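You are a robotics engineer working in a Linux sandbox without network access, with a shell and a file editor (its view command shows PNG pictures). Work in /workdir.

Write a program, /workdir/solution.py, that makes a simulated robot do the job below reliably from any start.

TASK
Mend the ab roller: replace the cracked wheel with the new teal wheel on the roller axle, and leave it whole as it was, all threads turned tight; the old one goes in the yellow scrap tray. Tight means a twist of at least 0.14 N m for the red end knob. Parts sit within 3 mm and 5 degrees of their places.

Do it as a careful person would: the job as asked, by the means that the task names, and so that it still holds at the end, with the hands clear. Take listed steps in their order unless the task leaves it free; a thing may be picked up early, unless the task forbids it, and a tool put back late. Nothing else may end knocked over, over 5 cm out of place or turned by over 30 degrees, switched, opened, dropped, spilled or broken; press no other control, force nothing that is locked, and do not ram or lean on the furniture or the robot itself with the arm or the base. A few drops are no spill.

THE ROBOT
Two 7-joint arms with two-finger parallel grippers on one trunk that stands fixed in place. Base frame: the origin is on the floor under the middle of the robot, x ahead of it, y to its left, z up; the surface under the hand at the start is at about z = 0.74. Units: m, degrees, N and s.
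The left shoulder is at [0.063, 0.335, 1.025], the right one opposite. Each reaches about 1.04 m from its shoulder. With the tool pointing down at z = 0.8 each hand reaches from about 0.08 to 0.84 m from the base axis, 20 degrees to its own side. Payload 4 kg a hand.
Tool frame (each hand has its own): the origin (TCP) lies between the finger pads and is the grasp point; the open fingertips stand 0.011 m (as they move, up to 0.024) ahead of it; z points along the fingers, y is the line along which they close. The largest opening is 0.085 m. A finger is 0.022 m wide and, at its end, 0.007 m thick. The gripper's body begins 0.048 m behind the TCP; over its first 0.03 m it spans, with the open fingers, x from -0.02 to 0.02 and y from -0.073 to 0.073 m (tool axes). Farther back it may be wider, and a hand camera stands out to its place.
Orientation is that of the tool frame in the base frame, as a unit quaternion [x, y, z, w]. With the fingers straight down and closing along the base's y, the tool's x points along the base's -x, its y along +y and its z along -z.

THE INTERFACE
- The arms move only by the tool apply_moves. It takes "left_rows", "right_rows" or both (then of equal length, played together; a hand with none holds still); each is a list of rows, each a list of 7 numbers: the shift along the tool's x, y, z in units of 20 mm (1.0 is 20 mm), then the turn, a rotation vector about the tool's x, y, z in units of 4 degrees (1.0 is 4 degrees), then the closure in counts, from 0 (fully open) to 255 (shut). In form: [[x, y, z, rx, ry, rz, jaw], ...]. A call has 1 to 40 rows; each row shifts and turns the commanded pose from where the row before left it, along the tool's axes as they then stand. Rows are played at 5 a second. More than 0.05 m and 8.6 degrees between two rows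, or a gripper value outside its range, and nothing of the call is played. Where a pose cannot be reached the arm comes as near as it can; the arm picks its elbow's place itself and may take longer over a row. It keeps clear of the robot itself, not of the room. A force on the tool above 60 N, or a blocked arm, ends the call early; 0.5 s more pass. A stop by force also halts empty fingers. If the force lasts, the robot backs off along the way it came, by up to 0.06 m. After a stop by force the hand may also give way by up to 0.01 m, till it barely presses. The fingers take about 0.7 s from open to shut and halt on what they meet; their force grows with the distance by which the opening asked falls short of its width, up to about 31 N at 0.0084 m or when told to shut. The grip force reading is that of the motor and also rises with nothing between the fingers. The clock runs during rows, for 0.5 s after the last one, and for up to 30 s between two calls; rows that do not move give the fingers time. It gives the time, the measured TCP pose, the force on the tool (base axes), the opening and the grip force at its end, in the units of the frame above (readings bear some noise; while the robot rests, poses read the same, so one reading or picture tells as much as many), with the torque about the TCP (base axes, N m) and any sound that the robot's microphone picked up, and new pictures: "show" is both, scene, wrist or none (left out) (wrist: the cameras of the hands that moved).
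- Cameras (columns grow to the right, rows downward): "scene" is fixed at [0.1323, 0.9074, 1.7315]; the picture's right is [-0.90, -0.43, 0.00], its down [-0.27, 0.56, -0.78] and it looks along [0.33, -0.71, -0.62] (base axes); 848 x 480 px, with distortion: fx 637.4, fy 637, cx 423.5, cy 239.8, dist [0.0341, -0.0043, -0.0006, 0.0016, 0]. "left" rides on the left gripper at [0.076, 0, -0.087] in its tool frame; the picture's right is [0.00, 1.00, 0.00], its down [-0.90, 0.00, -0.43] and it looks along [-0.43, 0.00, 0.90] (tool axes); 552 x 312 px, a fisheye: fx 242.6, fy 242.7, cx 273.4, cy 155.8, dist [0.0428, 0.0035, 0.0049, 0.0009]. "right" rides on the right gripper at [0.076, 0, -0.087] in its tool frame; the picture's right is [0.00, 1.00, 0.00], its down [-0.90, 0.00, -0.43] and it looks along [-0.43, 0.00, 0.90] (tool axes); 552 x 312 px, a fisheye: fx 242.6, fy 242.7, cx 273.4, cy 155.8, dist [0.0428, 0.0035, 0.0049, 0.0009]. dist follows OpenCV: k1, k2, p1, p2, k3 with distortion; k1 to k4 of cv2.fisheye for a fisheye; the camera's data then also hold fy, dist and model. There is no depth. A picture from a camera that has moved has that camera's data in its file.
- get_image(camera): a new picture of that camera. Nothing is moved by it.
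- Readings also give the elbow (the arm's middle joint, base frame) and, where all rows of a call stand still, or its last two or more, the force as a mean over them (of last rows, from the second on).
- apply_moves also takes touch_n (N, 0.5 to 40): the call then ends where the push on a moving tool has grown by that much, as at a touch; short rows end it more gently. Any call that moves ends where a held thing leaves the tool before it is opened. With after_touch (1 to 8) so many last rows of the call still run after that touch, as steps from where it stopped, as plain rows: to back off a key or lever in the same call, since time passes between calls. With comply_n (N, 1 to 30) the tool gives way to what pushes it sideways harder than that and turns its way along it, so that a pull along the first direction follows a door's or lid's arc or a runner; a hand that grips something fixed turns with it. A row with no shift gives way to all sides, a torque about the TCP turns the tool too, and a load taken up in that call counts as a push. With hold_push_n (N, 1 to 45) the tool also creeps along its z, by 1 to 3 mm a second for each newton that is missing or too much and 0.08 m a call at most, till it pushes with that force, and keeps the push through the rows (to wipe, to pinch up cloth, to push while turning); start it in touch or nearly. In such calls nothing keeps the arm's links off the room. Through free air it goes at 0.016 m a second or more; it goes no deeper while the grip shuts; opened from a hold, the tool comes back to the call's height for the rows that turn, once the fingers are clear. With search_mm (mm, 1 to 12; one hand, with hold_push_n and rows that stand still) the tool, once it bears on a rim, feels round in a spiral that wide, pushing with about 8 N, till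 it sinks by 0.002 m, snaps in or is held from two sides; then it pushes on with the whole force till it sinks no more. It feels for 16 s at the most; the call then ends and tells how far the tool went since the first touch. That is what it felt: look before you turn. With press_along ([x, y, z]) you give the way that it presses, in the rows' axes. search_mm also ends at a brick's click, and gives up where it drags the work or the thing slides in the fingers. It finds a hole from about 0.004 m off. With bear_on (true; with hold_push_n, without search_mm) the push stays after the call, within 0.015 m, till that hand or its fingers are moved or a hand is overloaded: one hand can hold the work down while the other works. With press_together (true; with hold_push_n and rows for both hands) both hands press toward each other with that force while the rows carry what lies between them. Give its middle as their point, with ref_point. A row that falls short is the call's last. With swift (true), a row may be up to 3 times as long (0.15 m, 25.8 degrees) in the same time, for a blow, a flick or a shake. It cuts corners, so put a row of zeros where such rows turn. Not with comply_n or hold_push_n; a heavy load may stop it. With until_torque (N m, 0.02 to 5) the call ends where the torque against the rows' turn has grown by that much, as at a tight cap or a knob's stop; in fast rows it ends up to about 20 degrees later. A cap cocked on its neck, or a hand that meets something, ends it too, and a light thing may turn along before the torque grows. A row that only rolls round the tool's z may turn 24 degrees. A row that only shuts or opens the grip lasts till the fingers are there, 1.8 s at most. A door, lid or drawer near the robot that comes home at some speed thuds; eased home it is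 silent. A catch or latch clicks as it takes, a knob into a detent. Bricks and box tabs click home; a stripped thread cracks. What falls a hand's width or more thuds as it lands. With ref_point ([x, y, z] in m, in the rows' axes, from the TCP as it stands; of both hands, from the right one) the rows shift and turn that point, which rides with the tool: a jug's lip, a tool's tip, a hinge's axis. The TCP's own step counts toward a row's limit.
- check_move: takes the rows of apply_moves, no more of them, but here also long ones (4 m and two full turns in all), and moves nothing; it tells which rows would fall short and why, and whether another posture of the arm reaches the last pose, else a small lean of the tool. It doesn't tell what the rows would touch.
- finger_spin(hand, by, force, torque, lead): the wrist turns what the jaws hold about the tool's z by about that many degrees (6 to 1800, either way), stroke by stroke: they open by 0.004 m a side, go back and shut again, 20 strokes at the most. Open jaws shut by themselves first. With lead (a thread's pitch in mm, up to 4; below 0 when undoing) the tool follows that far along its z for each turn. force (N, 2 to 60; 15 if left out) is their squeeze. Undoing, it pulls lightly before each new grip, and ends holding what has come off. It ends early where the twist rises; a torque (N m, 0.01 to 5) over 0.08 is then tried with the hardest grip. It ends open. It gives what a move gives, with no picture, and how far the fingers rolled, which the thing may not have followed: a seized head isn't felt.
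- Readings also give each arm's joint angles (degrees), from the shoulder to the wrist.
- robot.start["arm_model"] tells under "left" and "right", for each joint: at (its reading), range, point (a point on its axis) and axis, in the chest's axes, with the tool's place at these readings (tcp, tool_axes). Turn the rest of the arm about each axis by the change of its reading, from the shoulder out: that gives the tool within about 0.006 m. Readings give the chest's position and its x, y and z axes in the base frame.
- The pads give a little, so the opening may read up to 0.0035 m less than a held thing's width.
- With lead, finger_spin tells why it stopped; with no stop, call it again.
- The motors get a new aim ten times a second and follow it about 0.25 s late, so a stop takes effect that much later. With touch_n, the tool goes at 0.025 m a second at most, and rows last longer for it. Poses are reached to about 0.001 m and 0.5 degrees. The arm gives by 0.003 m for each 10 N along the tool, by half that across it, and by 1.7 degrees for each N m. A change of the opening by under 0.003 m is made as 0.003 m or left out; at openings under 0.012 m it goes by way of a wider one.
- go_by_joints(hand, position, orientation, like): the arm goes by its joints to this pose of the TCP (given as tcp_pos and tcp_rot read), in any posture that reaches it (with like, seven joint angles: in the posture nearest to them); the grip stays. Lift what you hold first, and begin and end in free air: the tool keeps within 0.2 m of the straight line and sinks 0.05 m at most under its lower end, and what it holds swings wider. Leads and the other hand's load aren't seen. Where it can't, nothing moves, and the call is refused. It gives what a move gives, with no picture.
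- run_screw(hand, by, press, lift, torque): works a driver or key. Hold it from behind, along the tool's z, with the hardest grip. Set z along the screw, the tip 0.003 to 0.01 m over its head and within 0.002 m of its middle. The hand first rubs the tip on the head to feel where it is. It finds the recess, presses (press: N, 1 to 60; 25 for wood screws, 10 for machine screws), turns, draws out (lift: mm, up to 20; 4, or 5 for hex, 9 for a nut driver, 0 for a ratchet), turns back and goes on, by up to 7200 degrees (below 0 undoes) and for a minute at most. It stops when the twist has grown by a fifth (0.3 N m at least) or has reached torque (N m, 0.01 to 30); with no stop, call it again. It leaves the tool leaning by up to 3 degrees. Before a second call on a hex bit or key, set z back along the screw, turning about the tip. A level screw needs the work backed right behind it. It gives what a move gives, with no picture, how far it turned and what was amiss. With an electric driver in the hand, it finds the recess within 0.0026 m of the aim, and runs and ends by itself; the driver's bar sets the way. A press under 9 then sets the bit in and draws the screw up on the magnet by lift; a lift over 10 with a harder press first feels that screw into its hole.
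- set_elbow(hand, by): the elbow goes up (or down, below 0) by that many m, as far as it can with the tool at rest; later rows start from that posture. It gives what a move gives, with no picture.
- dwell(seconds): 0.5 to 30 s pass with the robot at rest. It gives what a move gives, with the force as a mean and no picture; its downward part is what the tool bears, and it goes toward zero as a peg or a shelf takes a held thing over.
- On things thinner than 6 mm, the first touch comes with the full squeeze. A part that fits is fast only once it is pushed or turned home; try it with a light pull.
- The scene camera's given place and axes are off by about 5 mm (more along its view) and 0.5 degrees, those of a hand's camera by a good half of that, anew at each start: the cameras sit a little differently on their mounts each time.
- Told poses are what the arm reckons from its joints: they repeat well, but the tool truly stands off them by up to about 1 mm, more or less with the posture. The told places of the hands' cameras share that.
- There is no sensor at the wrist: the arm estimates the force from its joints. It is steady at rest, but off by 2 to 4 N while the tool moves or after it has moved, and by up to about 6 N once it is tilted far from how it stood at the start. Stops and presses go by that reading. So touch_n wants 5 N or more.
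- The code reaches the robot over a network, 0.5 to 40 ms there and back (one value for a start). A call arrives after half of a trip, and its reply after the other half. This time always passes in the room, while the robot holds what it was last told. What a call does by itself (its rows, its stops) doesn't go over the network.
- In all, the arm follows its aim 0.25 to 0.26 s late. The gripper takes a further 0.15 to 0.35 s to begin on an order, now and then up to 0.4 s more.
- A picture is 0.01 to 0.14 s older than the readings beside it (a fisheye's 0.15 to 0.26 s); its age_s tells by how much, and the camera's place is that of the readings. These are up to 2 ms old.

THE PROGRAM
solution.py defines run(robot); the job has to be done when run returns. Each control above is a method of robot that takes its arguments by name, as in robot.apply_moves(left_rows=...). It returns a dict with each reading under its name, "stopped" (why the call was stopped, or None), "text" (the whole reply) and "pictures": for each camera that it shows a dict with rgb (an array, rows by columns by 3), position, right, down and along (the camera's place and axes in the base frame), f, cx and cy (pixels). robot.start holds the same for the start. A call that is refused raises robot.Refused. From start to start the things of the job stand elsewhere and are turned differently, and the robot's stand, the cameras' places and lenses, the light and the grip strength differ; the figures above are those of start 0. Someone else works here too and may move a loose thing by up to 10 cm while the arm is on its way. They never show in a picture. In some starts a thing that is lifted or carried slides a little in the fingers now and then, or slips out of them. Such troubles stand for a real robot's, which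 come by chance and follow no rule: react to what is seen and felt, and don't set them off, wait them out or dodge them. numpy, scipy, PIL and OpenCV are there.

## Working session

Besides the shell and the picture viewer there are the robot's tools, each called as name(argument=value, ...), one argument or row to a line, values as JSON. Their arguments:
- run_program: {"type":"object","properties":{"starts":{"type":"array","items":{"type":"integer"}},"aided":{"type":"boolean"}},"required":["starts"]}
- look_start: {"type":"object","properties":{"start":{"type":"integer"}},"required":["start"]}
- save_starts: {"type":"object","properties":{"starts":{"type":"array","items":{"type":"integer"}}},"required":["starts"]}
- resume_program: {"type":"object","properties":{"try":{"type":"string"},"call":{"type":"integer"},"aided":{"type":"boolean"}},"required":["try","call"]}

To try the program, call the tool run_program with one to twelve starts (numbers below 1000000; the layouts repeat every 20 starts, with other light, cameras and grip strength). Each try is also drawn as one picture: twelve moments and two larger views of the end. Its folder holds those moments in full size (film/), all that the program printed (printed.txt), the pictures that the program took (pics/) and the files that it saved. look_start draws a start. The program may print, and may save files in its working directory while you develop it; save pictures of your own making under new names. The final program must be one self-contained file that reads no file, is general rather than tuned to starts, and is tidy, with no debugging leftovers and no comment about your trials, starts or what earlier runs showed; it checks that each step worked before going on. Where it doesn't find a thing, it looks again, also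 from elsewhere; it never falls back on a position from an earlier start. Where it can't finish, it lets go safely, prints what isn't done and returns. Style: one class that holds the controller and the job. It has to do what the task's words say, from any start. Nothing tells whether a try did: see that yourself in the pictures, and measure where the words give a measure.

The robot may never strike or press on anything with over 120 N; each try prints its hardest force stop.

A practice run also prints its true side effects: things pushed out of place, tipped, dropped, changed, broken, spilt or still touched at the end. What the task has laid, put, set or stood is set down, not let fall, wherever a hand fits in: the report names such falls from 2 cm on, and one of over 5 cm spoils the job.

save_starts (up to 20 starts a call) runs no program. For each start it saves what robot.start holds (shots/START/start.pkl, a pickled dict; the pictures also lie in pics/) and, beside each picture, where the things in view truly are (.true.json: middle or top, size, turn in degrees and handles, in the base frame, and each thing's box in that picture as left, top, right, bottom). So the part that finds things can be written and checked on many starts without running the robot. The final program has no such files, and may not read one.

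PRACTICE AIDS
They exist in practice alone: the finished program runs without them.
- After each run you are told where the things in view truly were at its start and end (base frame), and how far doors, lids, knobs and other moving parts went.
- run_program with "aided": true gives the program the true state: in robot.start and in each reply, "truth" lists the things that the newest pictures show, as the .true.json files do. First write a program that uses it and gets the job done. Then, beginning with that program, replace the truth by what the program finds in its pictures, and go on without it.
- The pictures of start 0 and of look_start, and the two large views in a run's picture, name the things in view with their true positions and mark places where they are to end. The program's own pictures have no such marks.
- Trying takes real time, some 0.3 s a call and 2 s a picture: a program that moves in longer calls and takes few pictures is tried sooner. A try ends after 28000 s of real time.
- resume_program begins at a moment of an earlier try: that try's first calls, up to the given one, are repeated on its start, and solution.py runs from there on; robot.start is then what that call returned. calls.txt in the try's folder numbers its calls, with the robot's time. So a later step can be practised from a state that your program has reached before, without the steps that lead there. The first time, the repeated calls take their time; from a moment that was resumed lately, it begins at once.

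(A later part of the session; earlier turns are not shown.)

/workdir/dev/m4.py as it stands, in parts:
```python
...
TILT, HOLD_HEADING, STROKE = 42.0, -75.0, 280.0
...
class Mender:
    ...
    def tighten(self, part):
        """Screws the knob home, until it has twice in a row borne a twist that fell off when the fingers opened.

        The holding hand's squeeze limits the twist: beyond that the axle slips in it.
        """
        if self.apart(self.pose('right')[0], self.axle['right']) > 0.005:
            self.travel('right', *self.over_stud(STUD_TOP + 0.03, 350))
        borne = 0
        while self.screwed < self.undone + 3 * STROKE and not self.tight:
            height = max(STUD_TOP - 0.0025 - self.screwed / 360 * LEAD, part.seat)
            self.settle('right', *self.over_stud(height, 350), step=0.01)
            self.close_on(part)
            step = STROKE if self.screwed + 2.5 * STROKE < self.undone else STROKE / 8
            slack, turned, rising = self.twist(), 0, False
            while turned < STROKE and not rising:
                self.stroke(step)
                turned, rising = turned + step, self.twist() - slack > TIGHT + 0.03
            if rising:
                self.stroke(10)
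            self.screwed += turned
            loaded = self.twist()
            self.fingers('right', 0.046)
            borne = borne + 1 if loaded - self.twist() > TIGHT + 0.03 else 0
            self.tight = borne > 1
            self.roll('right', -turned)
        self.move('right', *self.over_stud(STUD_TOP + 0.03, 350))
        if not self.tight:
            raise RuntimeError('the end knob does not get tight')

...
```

```bash
cd /workdir; cat dev/d2.py; echo ------; cat dev/x0.py; echo ------; cat dev/x1.py; echo -----; cat dev/x2.py; echo ----; cat dev/sumlog.py; ls; ls tries 2>/dev/null | tail -30
```

```text
import pickle, traceback, sys, builtins
_log = open('log.txt', 'w')
def log(*a):
    _log.write(' '.join(str(v) for v in a)+'\n'); _log.flush()
def print(*a, **k):
    log('PRINT', *a); builtins.print(*a, **k)
def r_(v, k=1): return None if v is None else np.round(np.asarray(v, float), k).tolist()
NAMES = {KNOB: 'red end knob', GRIP: 'black grip', COLLAR: 'white collar', WHEEL: 'teal wheel', NEW: 'teal wheel', SPACER: 'orange spacer', CRACKED: 'cracked wheel'}
class Dev(Mender):
    n = 0; truth = (); cur = None
    def look(s, hand):
        s.call('dwell', seconds=0.5)
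        rep = s.robot.get_image(camera=hand); p = rep['pictures'][hand]; s.truth = rep.get('truth') or (); s.n += 1
        f = sys._getframe(1); tag = f.f_code.co_name
        if tag in ('sighted', 'follow_stand', 'measure_hold'): tag += '-' + f.f_back.f_code.co_name
        tag = tag.strip('<>') + '_' + (s.cur.name.replace(' ', '') if s.cur else '')
        pickle.dump({'pic': p, 'tag': tag, 'hand': hand, 'pose': s.pose(hand), 'width': s.state[hand+'_width'], 'truth': s.truth, 'mount': s.mount, 'axle': s.axle, 'origin': s.origin, 'tray': s.tray,
                     'place': {k.name: v for k, v in s.place.items()}, 'offset': s.offset}, open('%03d_%s.pkl' % (s.n, tag), 'wb'))
        log('LOOK', s.n, s.state['t'], hand, tag, 'w', s.state[hand+'_width'], 'axle', *[(t['centre'], t['yaw']) for t in s.truth if t['name'] == 'roller axle'])
        return s.view(hand, p)
    def true(s, part, near):
        T = [t for t in s.truth if t['name'] == NAMES[part]]
        if not T: return ''
        t = min(T, key=lambda t: np.linalg.norm(t['centre']-near)); return f"err {r_((near+part.height/2*UP-t['centre'])*1e3)} tilt {t['tilt']}"
    def fit(s, *a):
        x, s.share = super().fit(*a); return x, s.share
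    def locate(s, look, view, feet, least=0.3):
        s.share = 0; foot = super().locate(look, view, feet, least)
        log('  LOC', look.form, len(feet), r_(foot, 4), 'share', round(s.share, 2), *(('score', round(s.score(look, view, foot[None])[0], 2), s.true(s.cur, foot) if s.cur and look is s.cur.look else '') if foot is not None else ()))
        return foot
    def locate_fallen(s, view, places):
        s.share = 0; f = super().locate_fallen(view, places)
        log('  FALLEN', len(places), f and (r_(f[0], 4), r_(f[1], 2)), 'share', round(s.share, 2), [(t['centre'], t['yaw'], t['tilt']) for t in s.truth if t['name'] == 'black grip']); return f
    def measure_hold(s):
        old = s.offset; super().measure_hold(); rot = s.pose(s.held.hand)[1]
        log('  HOLD', s.held.name, 'change', r_(rot@(s.offset-old)*1e3), 'tilt', round(s.tilt, 1), 'share', round(s.share, 2), s.true(s.held, s.foot()))
    def achieve(s, part, step, done):
        s.cur = part; log('STEP', s.state['t'], part.name, step.__name__); super().achieve(part, step, done)
    def approach(s, part):
        w = super().approach(part); t, rot = s.grasp(part, s.place[part], *w); log('  WAY', w, 'room', round(s.room(part, [t, s.hover(t, rot)], rot), 4)); return w
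    def free_spot(s):
        p = super().free_spot(); log('  SPOT', r_(p-s.origin, 3)); return p
    def calibrate(s, hand):
        super().calibrate(hand); log('CAL', hand, r_(s.axle[hand], 4), r_(s.mount[hand]*1e3), 'tray', r_(s.tray, 3))
    def follow_stand(s, hand):
        a = s.axle[hand]; super().follow_stand(hand)
        if s.axle[hand] is not a: log('  STAND MOVED', r_((s.axle[hand]-a)*1e3))
    def twist(s):
        v = super().twist(); log('  TW', sys._getframe(1).f_lineno, s.screwed, round(v, 3), s.state['right_wrist_torque'][2], s.state['left_wrist_torque'][2], 'LF', s.state['left_gripper_force'], s.state['left_width'], 'RF', s.state['right_gripper_force']); return v
    def move(s, hand, pos, rot, step=0.04, **o):
        st = super().move(hand, pos, rot, step, **o); q, Q = s.pose(hand)
        log('  go', hand[0], r_(pos, 4), 'err', r_((q-pos)*1e3), r_(np.degrees(Rotation.from_matrix(Q.T@rot).magnitude())), 'F', s.state[hand+'_ft_force'], 'J', r_(s.state[hand+'_joint angles'], 0), 'TOUCH' if st else '', f'foot {s.foot()[2]:.4f}' if st and s.held else '')
        return st
    def call(s, control, **a):
        st = super().call(control, **a); heard = s.state.pop('heard', None)
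        if heard or (st and ('touch_n' not in a or 'left the' in st)): log('  !!', s.state['t'], control, st, heard)
        return st
    def fingers(s, hand, width):
        super().fingers(hand, width); log('  jaw', hand[0], round(width, 4), s.state[hand+'_width'], s.state[hand+'_gripper_force'], s.state[hand+'_ft_force'])
def run(robot):
    m = Dev(robot)
    try: m.mend()
    except Exception: print(traceback.format_exc())
    log('END', m.state['t'])
------
def restore(m, f):
    d = pickle.load(open(f, 'rb'))
    m.mount, m.axle, m.origin, m.tray = d['mount'], d['axle'], d['origin'], d['tray']
    P = {p.name: p for p in NAMES}; m.place = {P[k]: v for k, v in d['place'].items()}
    m.stack = [p for p in NAMES if p not in m.place]; m.stand = {h: m.axle[h] + MAT*UP for h in HEADING}
    m.opening = {h: OPEN for h in HEADING}
------
def run(robot):
    m = Dev(robot)
    def yaws():
        T = []
        for c in ('scene', 'left', 'right'): T += list(robot.get_image(camera=c).get('truth') or ())
        d = {t['name']: t['yaw'] for t in T}
        return d.get('roller axle'), (d.get('red end knob', 0) - d.get('roller axle', 0)) % 360
    m.opening = {'left': 0.03, 'right': 0.046}
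    print(yaws())
    for short in (.001, .002, .003, .004, .0052, .0065, .008):
        m.fingers('left', 0.04); m.fingers('left', GRIP.width - short)
        free = []
        for i in range(6): m.stroke(4); free.append(Mender.twist(m))
        m.roll('right', -24)
        m.fingers('right', KNOB.shut); m.stroke(10); tw = []
        for i in range(10): m.stroke(4); tw.append(Mender.twist(m))
        m.fingers('right', 0.046); after = Mender.twist(m)
        print('F', m.state['left_gripper_force'], 'free', r_(np.mean(free), 2), r_(np.std(free), 2), 'load', r_(np.mean(tw), 2), r_(np.std(tw), 2), 'drop', r_(tw[-1]-after, 2), yaws())
        m.roll('right', -50)
-----
def run(robot):
    m = Dev(robot); restore(m, '/workdir/runs/017_start33/055_sighted-pick_grip.pkl')
    m.rest('left'); part = m.cur = GRIP
    def truth():
        m.look('right'); return [(r_(t['centre']-m.origin, 3), t['yaw'], t['tilt']) for t in m.truth if t['name'] == 'black grip']
    for d, h, v in DROPS:
        try:
            m.achieve(part, m.fetch, lambda p: m.held is p); rot = m.frame(90, m.tilt)
            m.carry(m.origin + [*d, MAT + h], rot); m.held = None; m.opening['right'] = 0.04
            m.move('right', m.pose('right')[0] + v, rot, step=0.02); m.place[part] = np.array(m.origin + [*d, MAT + h])
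            m.back_off('right'); m.search(part); print('drop', d, h, 'found', m.fallen and (r_(m.fallen[0]-m.origin, 3), r_(m.fallen[1], 2)), r_(m.place.get(part), 3), truth())
            m.achieve(part, m.park, m.place.__contains__)
            print('  parked', r_(m.place[part]-m.origin, 3), truth(), m.state['t'])
        except Exception as e: print('EXC', traceback.format_exc()[-200:]); return
    m.achieve(part, m.put_on, m.stack.__contains__); print(truth())
DROPS = [((-.06, -.05), .31, (-.1, -.09, 0)), ((-.16, -.14), .3, (0, 0, -.1)), ((-.07, -.06), .31, (-.08, -.07, 0)), ((-.16, -.14), .2, (0, 0, -.1)), ((-.06, -.05), .31, (-.1, -.09, 0))]
----
import sys,re,glob,numpy as np
for r in sys.argv[1:]:
    L=open(r+'/log.txt').read().split('\n'); print('==',r,L[-2])
    step=None; out={}
    for l in L:
        if l.startswith('STEP'): step=' '.join(l.split()[2:]); out[step]=[]
        elif step and 'put_on' in step or step and 'start_thread' in step:
            if 'HOLD' in l: out[step].append(re.sub(r'.*change','',l).replace(' ',''))
            if 'TOUCH' in l and 'foot' in l: out[step].append(l.split()[-1])
    for k,v in out.items():
        if v: print('  ',k,*v)
    T=[l.split() for l in L if l.startswith('  TW')]
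    if T:
        ln=sorted({int(t[1]) for t in T}); s=''
        for t in T:
            k=ln.index(int(t[1])); v=float(t[3])
            if k==0: b=v; s+=f'|{float(t[2]):.0f}:'
            elif k==1: s+=f' {v-b:.2f}'
            elif k==2: ld=v
            else: s+=f' drop {ld-v:.2f}'
        print('  ',s)
    print('   holder',[l.split()[4] for l in L if l.startswith('  jaw l 0.0') and float(l.split()[2])<.03],'grip w',[l.split()[3] for l in L if l.startswith('  jaw r 0.021 ')])
dev
pics
runs
shots
solution.py
start0
```

```bash
cd /workdir; ls runs | tail -32; for r in runs/*start609* runs/*start60[0-5]*; do echo $r; ls $r | head -5; done
```

```text
025_start118
025_start119
025_start233
025_start346
025_start459
025_start574
026_start346
027_start33
028_start33
029_start33
030_start33
031_start33
032_start574
033_start33
034_start33
035_start33
036_start33
037_start600
037_start601
037_start602
037_start603
037_start604
037_start605
037_start606
037_start607
037_start608
037_start609
037_start610
037_start611
038_start606
039_start609
040_start609
runs/037_start609
calls.txt
film
film.png
pics
printed.txt
runs/039_start609
calls.txt
film
film.png
log.txt
pics
runs/040_start609
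calls.txt
film
film.png
log.txt
pics
runs/037_start600
calls.txt
film
film.png
pics
printed.txt
runs/037_start601
calls.txt
film
film.png
pics
printed.txt
runs/037_start602
calls.txt
film
film.png
pics
printed.txt
runs/037_start603
calls.txt
film
film.png
pics
printed.txt
runs/037_start604
calls.txt
film
film.png
pics
printed.txt
runs/037_start605
calls.txt
film
film.png
pics
printed.txt
```

```bash
cd /workdir; cat runs/039_start609/log.txt | tail -60 | cut -c1-220; echo; cat runs/040_start609/log.txt | tail -40 | cut -c1-220; cat runs/040_start609/printed.txt | head -30; tail -60 runs/037_start609/calls.txt | cut -c1-200
```

```text
PRINT 0.0296 31.6 0.0459 [0.4892 0.028  1.0482]
PRINT open {'red end knob': -6.0, 'roller axle': -87.0} 0.3 0.1
  jaw r 0.022 0.034 31.3 [1.5, 1.2, -0.2]
PRINT shut {'red end knob': -6.0, 'roller axle': -87.0} 0.335 31.3
PRINT 0 {'red end knob': -8.0, 'roller axle': -87.0} 0.69 31.5
PRINT 1 {'red end knob': -11.0, 'roller axle': -87.0} 0.605 31.4
PRINT 2 {'red end knob': -11.0, 'roller axle': -87.0} 0.775 31.4
PRINT 3 {'red end knob': -11.0, 'roller axle': -87.0} 0.46 31.7
PRINT 4 {'red end knob': -12.0, 'roller axle': -88.0} 0.82 31.0
PRINT 5 {'red end knob': -22.0, 'roller axle': -98.0} 0.645 30.8
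  jaw r 0.046 0.0455 0.0 [-0.4, -0.6, -0.7]
PRINT open {'red end knob': -21.0, 'roller axle': -98.0} 0.32 0.0

PRINT (-87.0, 81.0)
  jaw l 0.04 0.0396 0.1 [3.6, -4.3, -1.0]
  jaw l 0.029 0.0296 1.9 [3.6, -4.3, -0.9]
  jaw r 0.022 0.034 31.7 [0.5, 1.5, -1.1]
  jaw r 0.046 0.0455 0.1 [1.4, -0.4, -0.3]
PRINT F 2.5 free 0.26 0.04 load 0.29 0.04 drop 0.09 (-136.0, 80.0)
  jaw l 0.04 0.0403 0.0 [3.5, -4.8, -0.8]
  jaw l 0.028 0.0296 12.9 [3.6, -4.6, -0.8]
  jaw r 0.022 0.0329 32.0 [0.8, 1.8, 0.3]
  jaw r 0.046 0.0455 0.1 [0.3, -0.2, -0.8]
PRINT F 6.8 free 0.18 0.02 load 0.32 0.03 drop 0.15 (178.0, 76.0)
  jaw l 0.04 0.0403 0.1 [3.0, -3.9, -0.3]
  jaw l 0.027 0.0296 9.8 [3.1, -3.6, 0.1]
  jaw r 0.022 0.034 31.8 [0.8, 0.3, -0.5]
  jaw r 0.046 0.0455 0.0 [1.0, -0.1, 0.0]
PRINT F 9.3 free 0.15 0.05 load 0.35 0.06 drop 0.19 (140.0, 77.0)
  jaw l 0.04 0.0403 0.0 [3.2, -3.5, -0.5]
  jaw l 0.026 0.0296 15.1 [3.3, -3.2, -0.4]
  jaw r 0.022 0.034 31.9 [0.8, -0.2, 0.9]
  jaw r 0.046 0.0455 0.1 [0.0, 0.8, 0.5]
PRINT F 14.7 free 0.26 0.02 load 0.44 0.12 drop 0.26 (105.0, 77.0)
  jaw l 0.04 0.04 0.1 [4.0, -2.9, -1.0]
  jaw l 0.0248 0.0296 21.2 [4.1, -3.6, -0.6]
  jaw r 0.022 0.034 31.6 [1.0, 0.7, -0.9]
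  jaw r 0.046 0.0455 0.1 [1.0, 0.1, -0.9]
PRINT F 18.3 free 0.29 0.06 load 0.64 0.06 drop 0.3 (70.0, 77.0)
  jaw l 0.04 0.04 0.0 [3.5, -2.4, -2.3]
  jaw l 0.0235 0.0296 27.6 [3.7, -2.3, -2.2]
  jaw r 0.022 0.034 31.6 [1.1, 1.4, 0.1]
  jaw r 0.046 0.0455 0.1 [1.3, 0.2, -0.4]
PRINT F 26.9 free 0.38 0.04 load 0.71 0.08 drop 0.48 (36.0, 76.0)
  jaw l 0.04 0.0396 0.1 [4.2, -3.4, -2.3]
  jaw l 0.022 0.0296 30.9 [4.0, -3.1, -1.9]
  jaw r 0.022 0.0337 31.8 [0.7, 1.5, 0.3]
  jaw r 0.046 0.0455 0.1 [-0.2, 0.0, 0.5]
PRINT F 31.1 free 0.31 0.02 load 0.81 0.1 drop 0.76 (1.0, 76.0)
(-87.0, 81.0)
F 2.5 free 0.26 0.04 load 0.29 0.04 drop 0.09 (-136.0, 80.0)
F 6.8 free 0.18 0.02 load 0.32 0.03 drop 0.15 (178.0, 76.0)
F 9.3 free 0.15 0.05 load 0.35 0.06 drop 0.19 (140.0, 77.0)
F 14.7 free 0.26 0.02 load 0.44 0.12 drop 0.26 (105.0, 77.0)
F 18.3 free 0.29 0.06 load 0.64 0.06 drop 0.3 (70.0, 77.0)
F 26.9 free 0.38 0.04 load 0.71 0.08 drop 0.48 (36.0, 76.0)
F 31.1 free 0.31 0.02 load 0.81 0.1 drop 0.76 (1.0, 76.0)
442 673.8 s apply_moves
443 674.9 s apply_moves
444 679.9 s apply_moves
445 680.6 s apply_moves
446 681.9 s apply_moves
447 687.0 s apply_moves
448 688.1 s apply_moves
449 693.0 s apply_moves
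450 693.8 s apply_moves
451 694.9 s apply_moves
452 700.0 s apply_moves
453 701.1 s apply_moves
454 706.2 s apply_moves
455 706.9 s apply_moves
456 708.2 s apply_moves
457 713.3 s apply_moves
458 714.4 s apply_moves
459 719.3 s apply_moves
460 720.0 s apply_moves
461 721.3 s apply_moves
462 726.3 s apply_moves
463 727.5 s apply_moves
464 732.3 s apply_moves
465 733.0 s apply_moves
466 733.7 s apply_moves
467 734.4 s apply_moves
468 735.5 s apply_moves
469 736.7 s apply_moves
470 737.9 s apply_moves
471 739.3 s apply_moves
472 740.7 s apply_moves
473 742.2 s apply_moves
474 743.3 s apply_moves
475 744.4 s apply_moves
476 747.4 s apply_moves
477 748.3 s apply_moves
478 749.6 s apply_moves
479 750.8 s apply_moves
480 752.1 s apply_moves
481 753.3 s apply_moves
482 754.8 s apply_moves
483 756.2 s apply_moves
484 757.5 s apply_moves
485 758.8 s apply_moves
486 760.1 s apply_moves
487 761.2 s apply_moves
488 762.3 s apply_moves
489 767.0 s apply_moves
490 768.1 s apply_moves
491 771.1 s apply_moves
492 775.0 s apply_moves
493 776.1 s apply_moves
494 778.0 s apply_moves
495 781.0 s apply_moves
496 791.0 s go_by_joints
497 792.1 s apply_moves
498 793.1 s dwell
499 793.2 s get_image
500 794.2 s dwell
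501 794.2 s get_image
```

```bash
cd /workdir; python3 dev/sumlog.py runs/017_start3[2-9] 2>&1 | grep -E '^==|\||holder' | cut -c1-420
```

```text
== runs/017_start32 END 870.8
   |280: 0.02 drop 0.02|560: 0.07 drop 0.02|840: 0.04 drop -0.03|1120: 0.00 drop 0.02|1400: 0.08 drop 0.05|1680: 0.03 0.04 0.04 0.09 0.01 0.00 0.09 0.04 drop 0.03|1960: 0.01 -0.08 -0.05 -0.11 -0.07 0.20 drop 0.25|2170: 0.48 drop 0.21
   holder ['39.9', '19.0'] grip w []
== runs/017_start33 END 796.6
   |280: 0.02 drop -0.01|560: 0.10 drop -0.04|840: -0.17 drop 0.00|1120: -0.01 drop 0.03|1400: 0.05 drop 0.02|1680: -0.01 0.12 -0.01 -0.10 -0.03 -0.00 -0.04 -0.10 drop 0.01|1960: 0.12 -0.09 -0.15 -0.10 -0.08 0.10 0.29 drop 0.54|2205: 0.39 drop 0.36
   holder ['35.9', '20.8'] grip w []
== runs/017_start34 END 800.6
   |280: -0.10 drop -0.08|560: -0.00 drop -0.05|840: 0.02 drop -0.01|1120: 0.12 drop 0.06|1400: 0.00 drop -0.02|1680: -0.01 -0.13 -0.09 -0.13 -0.01 -0.05 -0.01 0.01 drop 0.02|1960: 0.24 drop 0.05|1995: -0.04 -0.04 0.01 -0.04 0.28 drop 0.40|2170: 0.49 drop 0.49
   holder ['41.8', '27.6'] grip w []
== runs/017_start35 END 818.3
   |280: -0.02 drop 0.01|560: -0.08 drop -0.01|840: -0.06 drop 0.01|1120: 0.04 drop 0.01|1400: -0.15 drop 0.01|1680: -0.01 0.02 -0.04 0.01 0.01 -0.01 -0.04 -0.02 drop -0.00|1960: 0.04 0.06 0.01 0.09 0.01 0.11 0.37 drop 0.51|2205: 0.42 drop 0.50
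   holder ['32.9', '26.0'] grip w []
== runs/017_start36 END 817.7
   |280: -0.02 drop -0.04|560: 0.01 drop 0.04|840: -0.08 drop -0.02|1120: 0.00 drop 0.01|1400: 0.07 drop 0.03|1680: -0.02 0.01 0.09 -0.02 0.02 -0.07 -0.06 -0.07 drop 0.06|1960: 0.01 -0.02 -0.06 -0.25 -0.04 0.15 0.42 drop 0.43|2205: 0.43 drop 0.45
   holder ['25.7', '25.3'] grip w []
== runs/017_start37 END 805.9
   |280: -0.00 drop -0.07|560: 0.03 drop -0.04|840: -0.11 drop 0.03|1120: 0.01 drop 0.05|1400: 0.10 drop 0.09|1680: -0.09 -0.03 -0.01 0.07 0.07 0.07 -0.01 0.17 drop 0.03|1960: -0.12 -0.07 -0.04 -0.20 -0.07 0.01 0.26 drop 0.54|2205: 0.47 drop 0.36
   holder ['28.9', '22.8'] grip w []
== runs/017_start38 END 793.4
   |280: -0.01 drop 0.00|560: -0.20 drop 0.04|840: 0.04 drop -0.00|1120: -0.14 drop 0.02|1400: 0.12 drop 0.01|1680: 0.07 0.22 drop 0.02|1750: -0.04 -0.06 -0.07 -0.07 -0.04 -0.08 -0.04 -0.06 drop 0.10|2030: -0.10 0.02 0.20 drop 0.21|2135: 0.13 0.24 drop 0.21
   holder ['28.5', '19.8'] grip w []
== runs/017_start39 END 827.4
   |280: 0.16 drop 0.04|560: -0.04 drop 0.01|840: 0.07 drop 0.06|1120: -0.00 drop 0.01|1400: -0.03 drop 0.03|1680: 0.03 0.01 0.01 0.01 -0.04 -0.08 0.01 -0.01 drop 0.04|1960: 0.07 0.00 0.07 0.02 0.11 0.27 drop 0.42|2170: 0.29 drop 0.27
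   holder ['30.3', '17.7'] grip w []
```

```bash
cd /workdir; python3 - <<'E'
s=open('dev/m4.py').read()
s=s.replace('''"""Screws the knob home, until it has twice in a row borne a twist that fell off when the fingers opened.

        The holding hand's squeeze limits the twist: beyond that the axle slips in it.
''','''"""Screws the knob home, until in three strokes in a row it has borne a twist that fell off as the fingers opened.

        One reading is too noisy to go by. The holding hand's squeeze limits the twist: beyond that the axle slips in it.
''')
s=s.replace("self.tight = borne > 1","self.tight = borne >= 3")
s=s.replace("self.undone + 3 * STROKE and not self.tight","self.undone + 4 * STROKE and not self.tight")
open('dev/m4.py','w').write(s)
E
grep -n "borne\|4 \* STROKE" dev/m4.py; cp dev/m4.py solution.py; python3 -c "import solution"; cat dev/m4.py dev/d2.py > solution.py
```

```text
874:        """Screws the knob home, until in three strokes in a row it has borne a twist that fell off as the fingers opened.
880:        borne = 0
881:        while self.screwed < self.undone + 4 * STROKE and not self.tight:
895:            borne = borne + 1 if loaded - self.twist() > TIGHT + 0.03 else 0
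896:            self.tight = borne >= 3
```

run_program(
  starts=[608,609],
)

```text
start 608: the program ran to its end; ended at 787 s after 507 calls; force stops 0; side effects: none; picture: runs/041_start608/film.png
truly, at the start (base frame, m): teal wheel middle [0.476, 0.28, 0.765], turned 13.0 degrees; orange spacer middle [0.49, -0.02, 0.885], turned -90.0 degrees; teal wheel middle [0.49, -0.02, 0.909], turned -90.0 degrees; white collar middle [0.49, -0.02, 0.932], turned -90.0 degrees; black grip middle [0.49, -0.02, 0.98], turned -90.0 degrees; red end knob middle [0.49, -0.02, 1.033], turned -90.0 degrees; cracked wheel middle [0.49, -0.02, 0.861], turned -90.0 degrees; scrap top [0.5, -0.235, 0.752], turned -90.0 degrees; roller axle middle [0.49, -0.02, 0.894], turned -90.0 degrees; repair stand middle [0.49, -0.02, 0.773], turned -90.0 degrees; ab roller board middle [0.44, -0.02, 0.744], turned -90.0 degrees; yellow scrap tray middle [0.5, -0.235, 0.762], turned -90.0 degrees
truly, at the end (base frame, m): teal wheel middle [0.49, -0.019, 0.861], turned -39.0 degrees; teal wheel middle [0.49, -0.019, 0.909], turned -142.0 degrees; white collar middle [0.489, -0.019, 0.932], turned -141.0 degrees; black grip middle [0.489, -0.019, 0.98], turned -142.0 degrees; red end knob middle [0.49, -0.019, 1.033], turned -65.0 degrees; cracked wheel middle [0.504, -0.237, 0.769], turned -89.0 degrees; scrap top [0.5, -0.235, 0.752], turned -90.0 degrees; roller axle middle [0.49, -0.019, 0.894], turned -141.0 degrees; yellow scrap tray middle [0.5, -0.235, 0.762], turned -90.0 degrees; repair stand middle [0.49, -0.02, 0.773], turned -90.0 degrees; ab roller board middle [0.44, -0.02, 0.744], turned -90.0 degrees; leaflet middle [0.715, -0.02, 0.873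], turned -90.0 degrees
The roller is mended, its knob is tight and the cracked wheel lies in the tray.

start 609: the program ran to its end; ended at 803 s after 514 calls; force stops 0; side effects: none; picture: runs/041_start609/film.png
truly, at the start (base frame, m): teal wheel middle [0.426, 0.267, 0.765], turned -153.0 degrees; orange spacer middle [0.49, 0.03, 0.885], turned -90.0 degrees; teal wheel middle [0.49, 0.03, 0.909], turned -90.0 degrees; white collar middle [0.49, 0.03, 0.932], turned -90.0 degrees; black grip middle [0.49, 0.03, 0.98], turned -90.0 degrees; red end knob middle [0.49, 0.03, 1.033], turned -90.0 degrees; cracked wheel middle [0.49, 0.03, 0.861], turned -90.0 degrees; scrap top [0.5, -0.185, 0.752], turned -90.0 degrees; roller axle middle [0.49, 0.03, 0.894], turned -90.0 degrees; yellow scrap tray middle [0.5, -0.185, 0.762], turned -90.0 degrees
truly, at the end (base frame, m): teal wheel middle [0.49, 0.029, 0.861], turned 131.0 degrees; orange spacer middle [0.49, 0.029, 0.885], turned -164.0 degrees; teal wheel middle [0.49, 0.029, 0.909], turned -163.0 degrees; white collar middle [0.49, 0.029, 0.932], turned -164.0 degrees; black grip middle [0.49, 0.029, 0.98], turned -163.0 degrees; red end knob middle [0.49, 0.03, 1.033], turned -89.0 degrees; cracked wheel middle [0.501, -0.188, 0.769], turned -87.0 degrees; scrap top [0.5, -0.185, 0.752], turned -90.0 degrees; roller axle middle [0.49, 0.03, 0.894], turned -164.0 degrees; yellow scrap tray middle [0.5, -0.185, 0.762], turned -90.0 degrees; repair stand middle [0.49, 0.03, 0.773], turned -90.0 degrees; ab roller board middle [0.44, 0.03, 0.744], turned -90.0 degrees; leaflet middle [0.717, 0.032, 0.873], turned -90.0 degrees
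The roller is mended, its knob is tight and the cracked wheel lies in the tray.
```

```bash
cd /workdir; awk '/^STEP.*grip park/,/^STEP.*collar park/' runs/041_start608/log.txt | cut -c1-170 | tail -22; awk '/^STEP.*grip put_on/,/^STEP.*knob start/' runs/041_start608/log.txt | cut -c1-170 | grep -E 'TOUCH|LOC|jaw|PRINT'; python3 dev/sumlog.py runs/041_start60* | grep -E '^==|\||holder' | cut -c1-520; cp dev/m4.py solution.py
```

```text
STEP 259.8 grip park
  go r [0.4909, -0.0855, 1.085] err [-0.2, -1.3, -0.5] 0.3 F [1.0, 0.0, 1.2] J [41.0, 24.0, 53.0, 92.0, -60.0, 88.0, -68.0]  
  go r [0.4909, -0.0855, 1.0785] err [-1.1, 0.2, -0.5] 0.3 F [0.9, -0.4, 1.2] J [41.0, 24.0, 52.0, 93.0, -60.0, 87.0, -67.0]  
LOOK 24 264.5 left follow_stand-follow_stand_grip w 0.055 axle
  LOC drum 5625 [0.4887, -0.0212, 0.748] share 0.85 score 0.63 
  go r [0.4909, -0.0287, 1.0274] err [-0.5, 0.1, -0.4] 0.3 F [0.5, 0.4, 1.4] J [46.0, 29.0, 50.0, 97.0, -66.0, 79.0, -65.0]  
  go r [0.4909, -0.0287, 1.0154] err [-0.3, 0.4, -0.3] 0.2 F [0.7, 0.8, 1.3] J [46.0, 30.0, 50.0, 98.0, -67.0, 78.0, -64.0]  
  jaw r 0.026 0.0289 9.0 [0.8, 0.7, 1.1]
  go r [0.4907, -0.0285, 1.1462] err [-0.3, -1.7, -0.7] 0.1 F [0.7, 1.0, -0.5] J [47.0, 22.0, 52.0, 82.0, -59.0, 89.0, -82.0]  
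  HOLD grip change [0.0, 0.0, 0.0] tilt 42.0 share 0.85 
  SPOT [-0.16, -0.14, 0.748]
  go r [0.331, -0.1695, 1.1455] err [0.8, -0.8, -1.9] 0.3 F [0.7, 0.5, 0.4] J [52.0, -10.0, 53.0, 108.0, -35.0, 80.0, -82.0]  
  go r [0.331, -0.1695, 0.8551] err [0.7, -0.3, -0.8] 0.3 F [0.3, 1.2, 1.2] J [26.0, 38.0, 51.0, 139.0, -72.0, 74.0, -6.0]  
  go r [0.331, -0.1695, 0.8051] err [1.1, 0.8, 21.2] 0.2 F [0.6, 1.0, 0.5] J [24.0, 43.0, 48.0, 140.0, -77.0, 74.0, 0.0] TOUCH foot 0.7492
  jaw r 0.065 0.0651 0.0 [0.7, 1.3, 1.1]
  go r [0.331, -0.2029, 0.8922] err [-1.0, -0.5, 0.6] 0.3 F [1.0, 0.3, 0.4] J [24.0, 30.0, 55.0, 136.0, -62.0, 74.0, -13.0]  
LOOK 25 285.4 right sighted-set_down_grip w 0.0651 axle
  LOC drum 121 [0.3331, -0.1603, 0.748] share 0.79 score 0.94 
STEP 285.4 collar park
  LOC drum 121 [0.3331, -0.16, 0.748] share 0.79 score 0.94 
  LOC drum 9 [0.3328, -0.1601, 0.748] share 0.78 score 0.95 
  jaw r 0.026 0.0273 2.9 [0.2, 1.0, 2.0]
  LOC drum 5625 [0.4892, -0.0213, 0.748] share 0.73 score 0.58 
  go r [0.4909, -0.0278, 1.0037] err [0.3, 0.2, 11.9] 0.2 F [0.5, 1.6, 2.4] J [34.0, 26.0, 31.0, 98.0, -60.0, 69.0, -68.0] TOUCH foot 0.9379
  jaw r 0.065 0.0651 0.0 [0.4, 1.3, 2.0]
== runs/041_start608 END 787.3
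   |280: 0.06 drop 0.01|560: -0.06 drop -0.04|840: 0.15 drop -0.06|1120: -0.11 drop -0.03|1400: 0.08 drop 0.04|1680: -0.01 -0.06 -0.09 -0.05 0.04 0.03 0.04 -0.04 drop -0.01|1960: -0.01 -0.06 0.01 0.12 0.10 0.12 0.51 drop 0.47|2205: 0.54 drop 0.54|2240: 0.50 drop 0.22
   holder ['29.7', '28.8'] grip w []
== runs/041_start609 END 803.2
   |280: -0.07 drop -0.03|560: -0.10 drop -0.07|840: 0.13 drop 0.05|1120: 0.20 drop 0.06|1400: -0.06 drop 0.00|1680: -0.03 -0.09 0.01 0.16 0.11 -0.01 0.11 0.18 drop 0.00|1960: -0.05 -0.14 -0.12 0.02 0.26 drop 0.46|2135: 0.23 drop 0.45|2170: 0.47 drop 0.32
   holder ['32.0', '25.1'] grip w []
```

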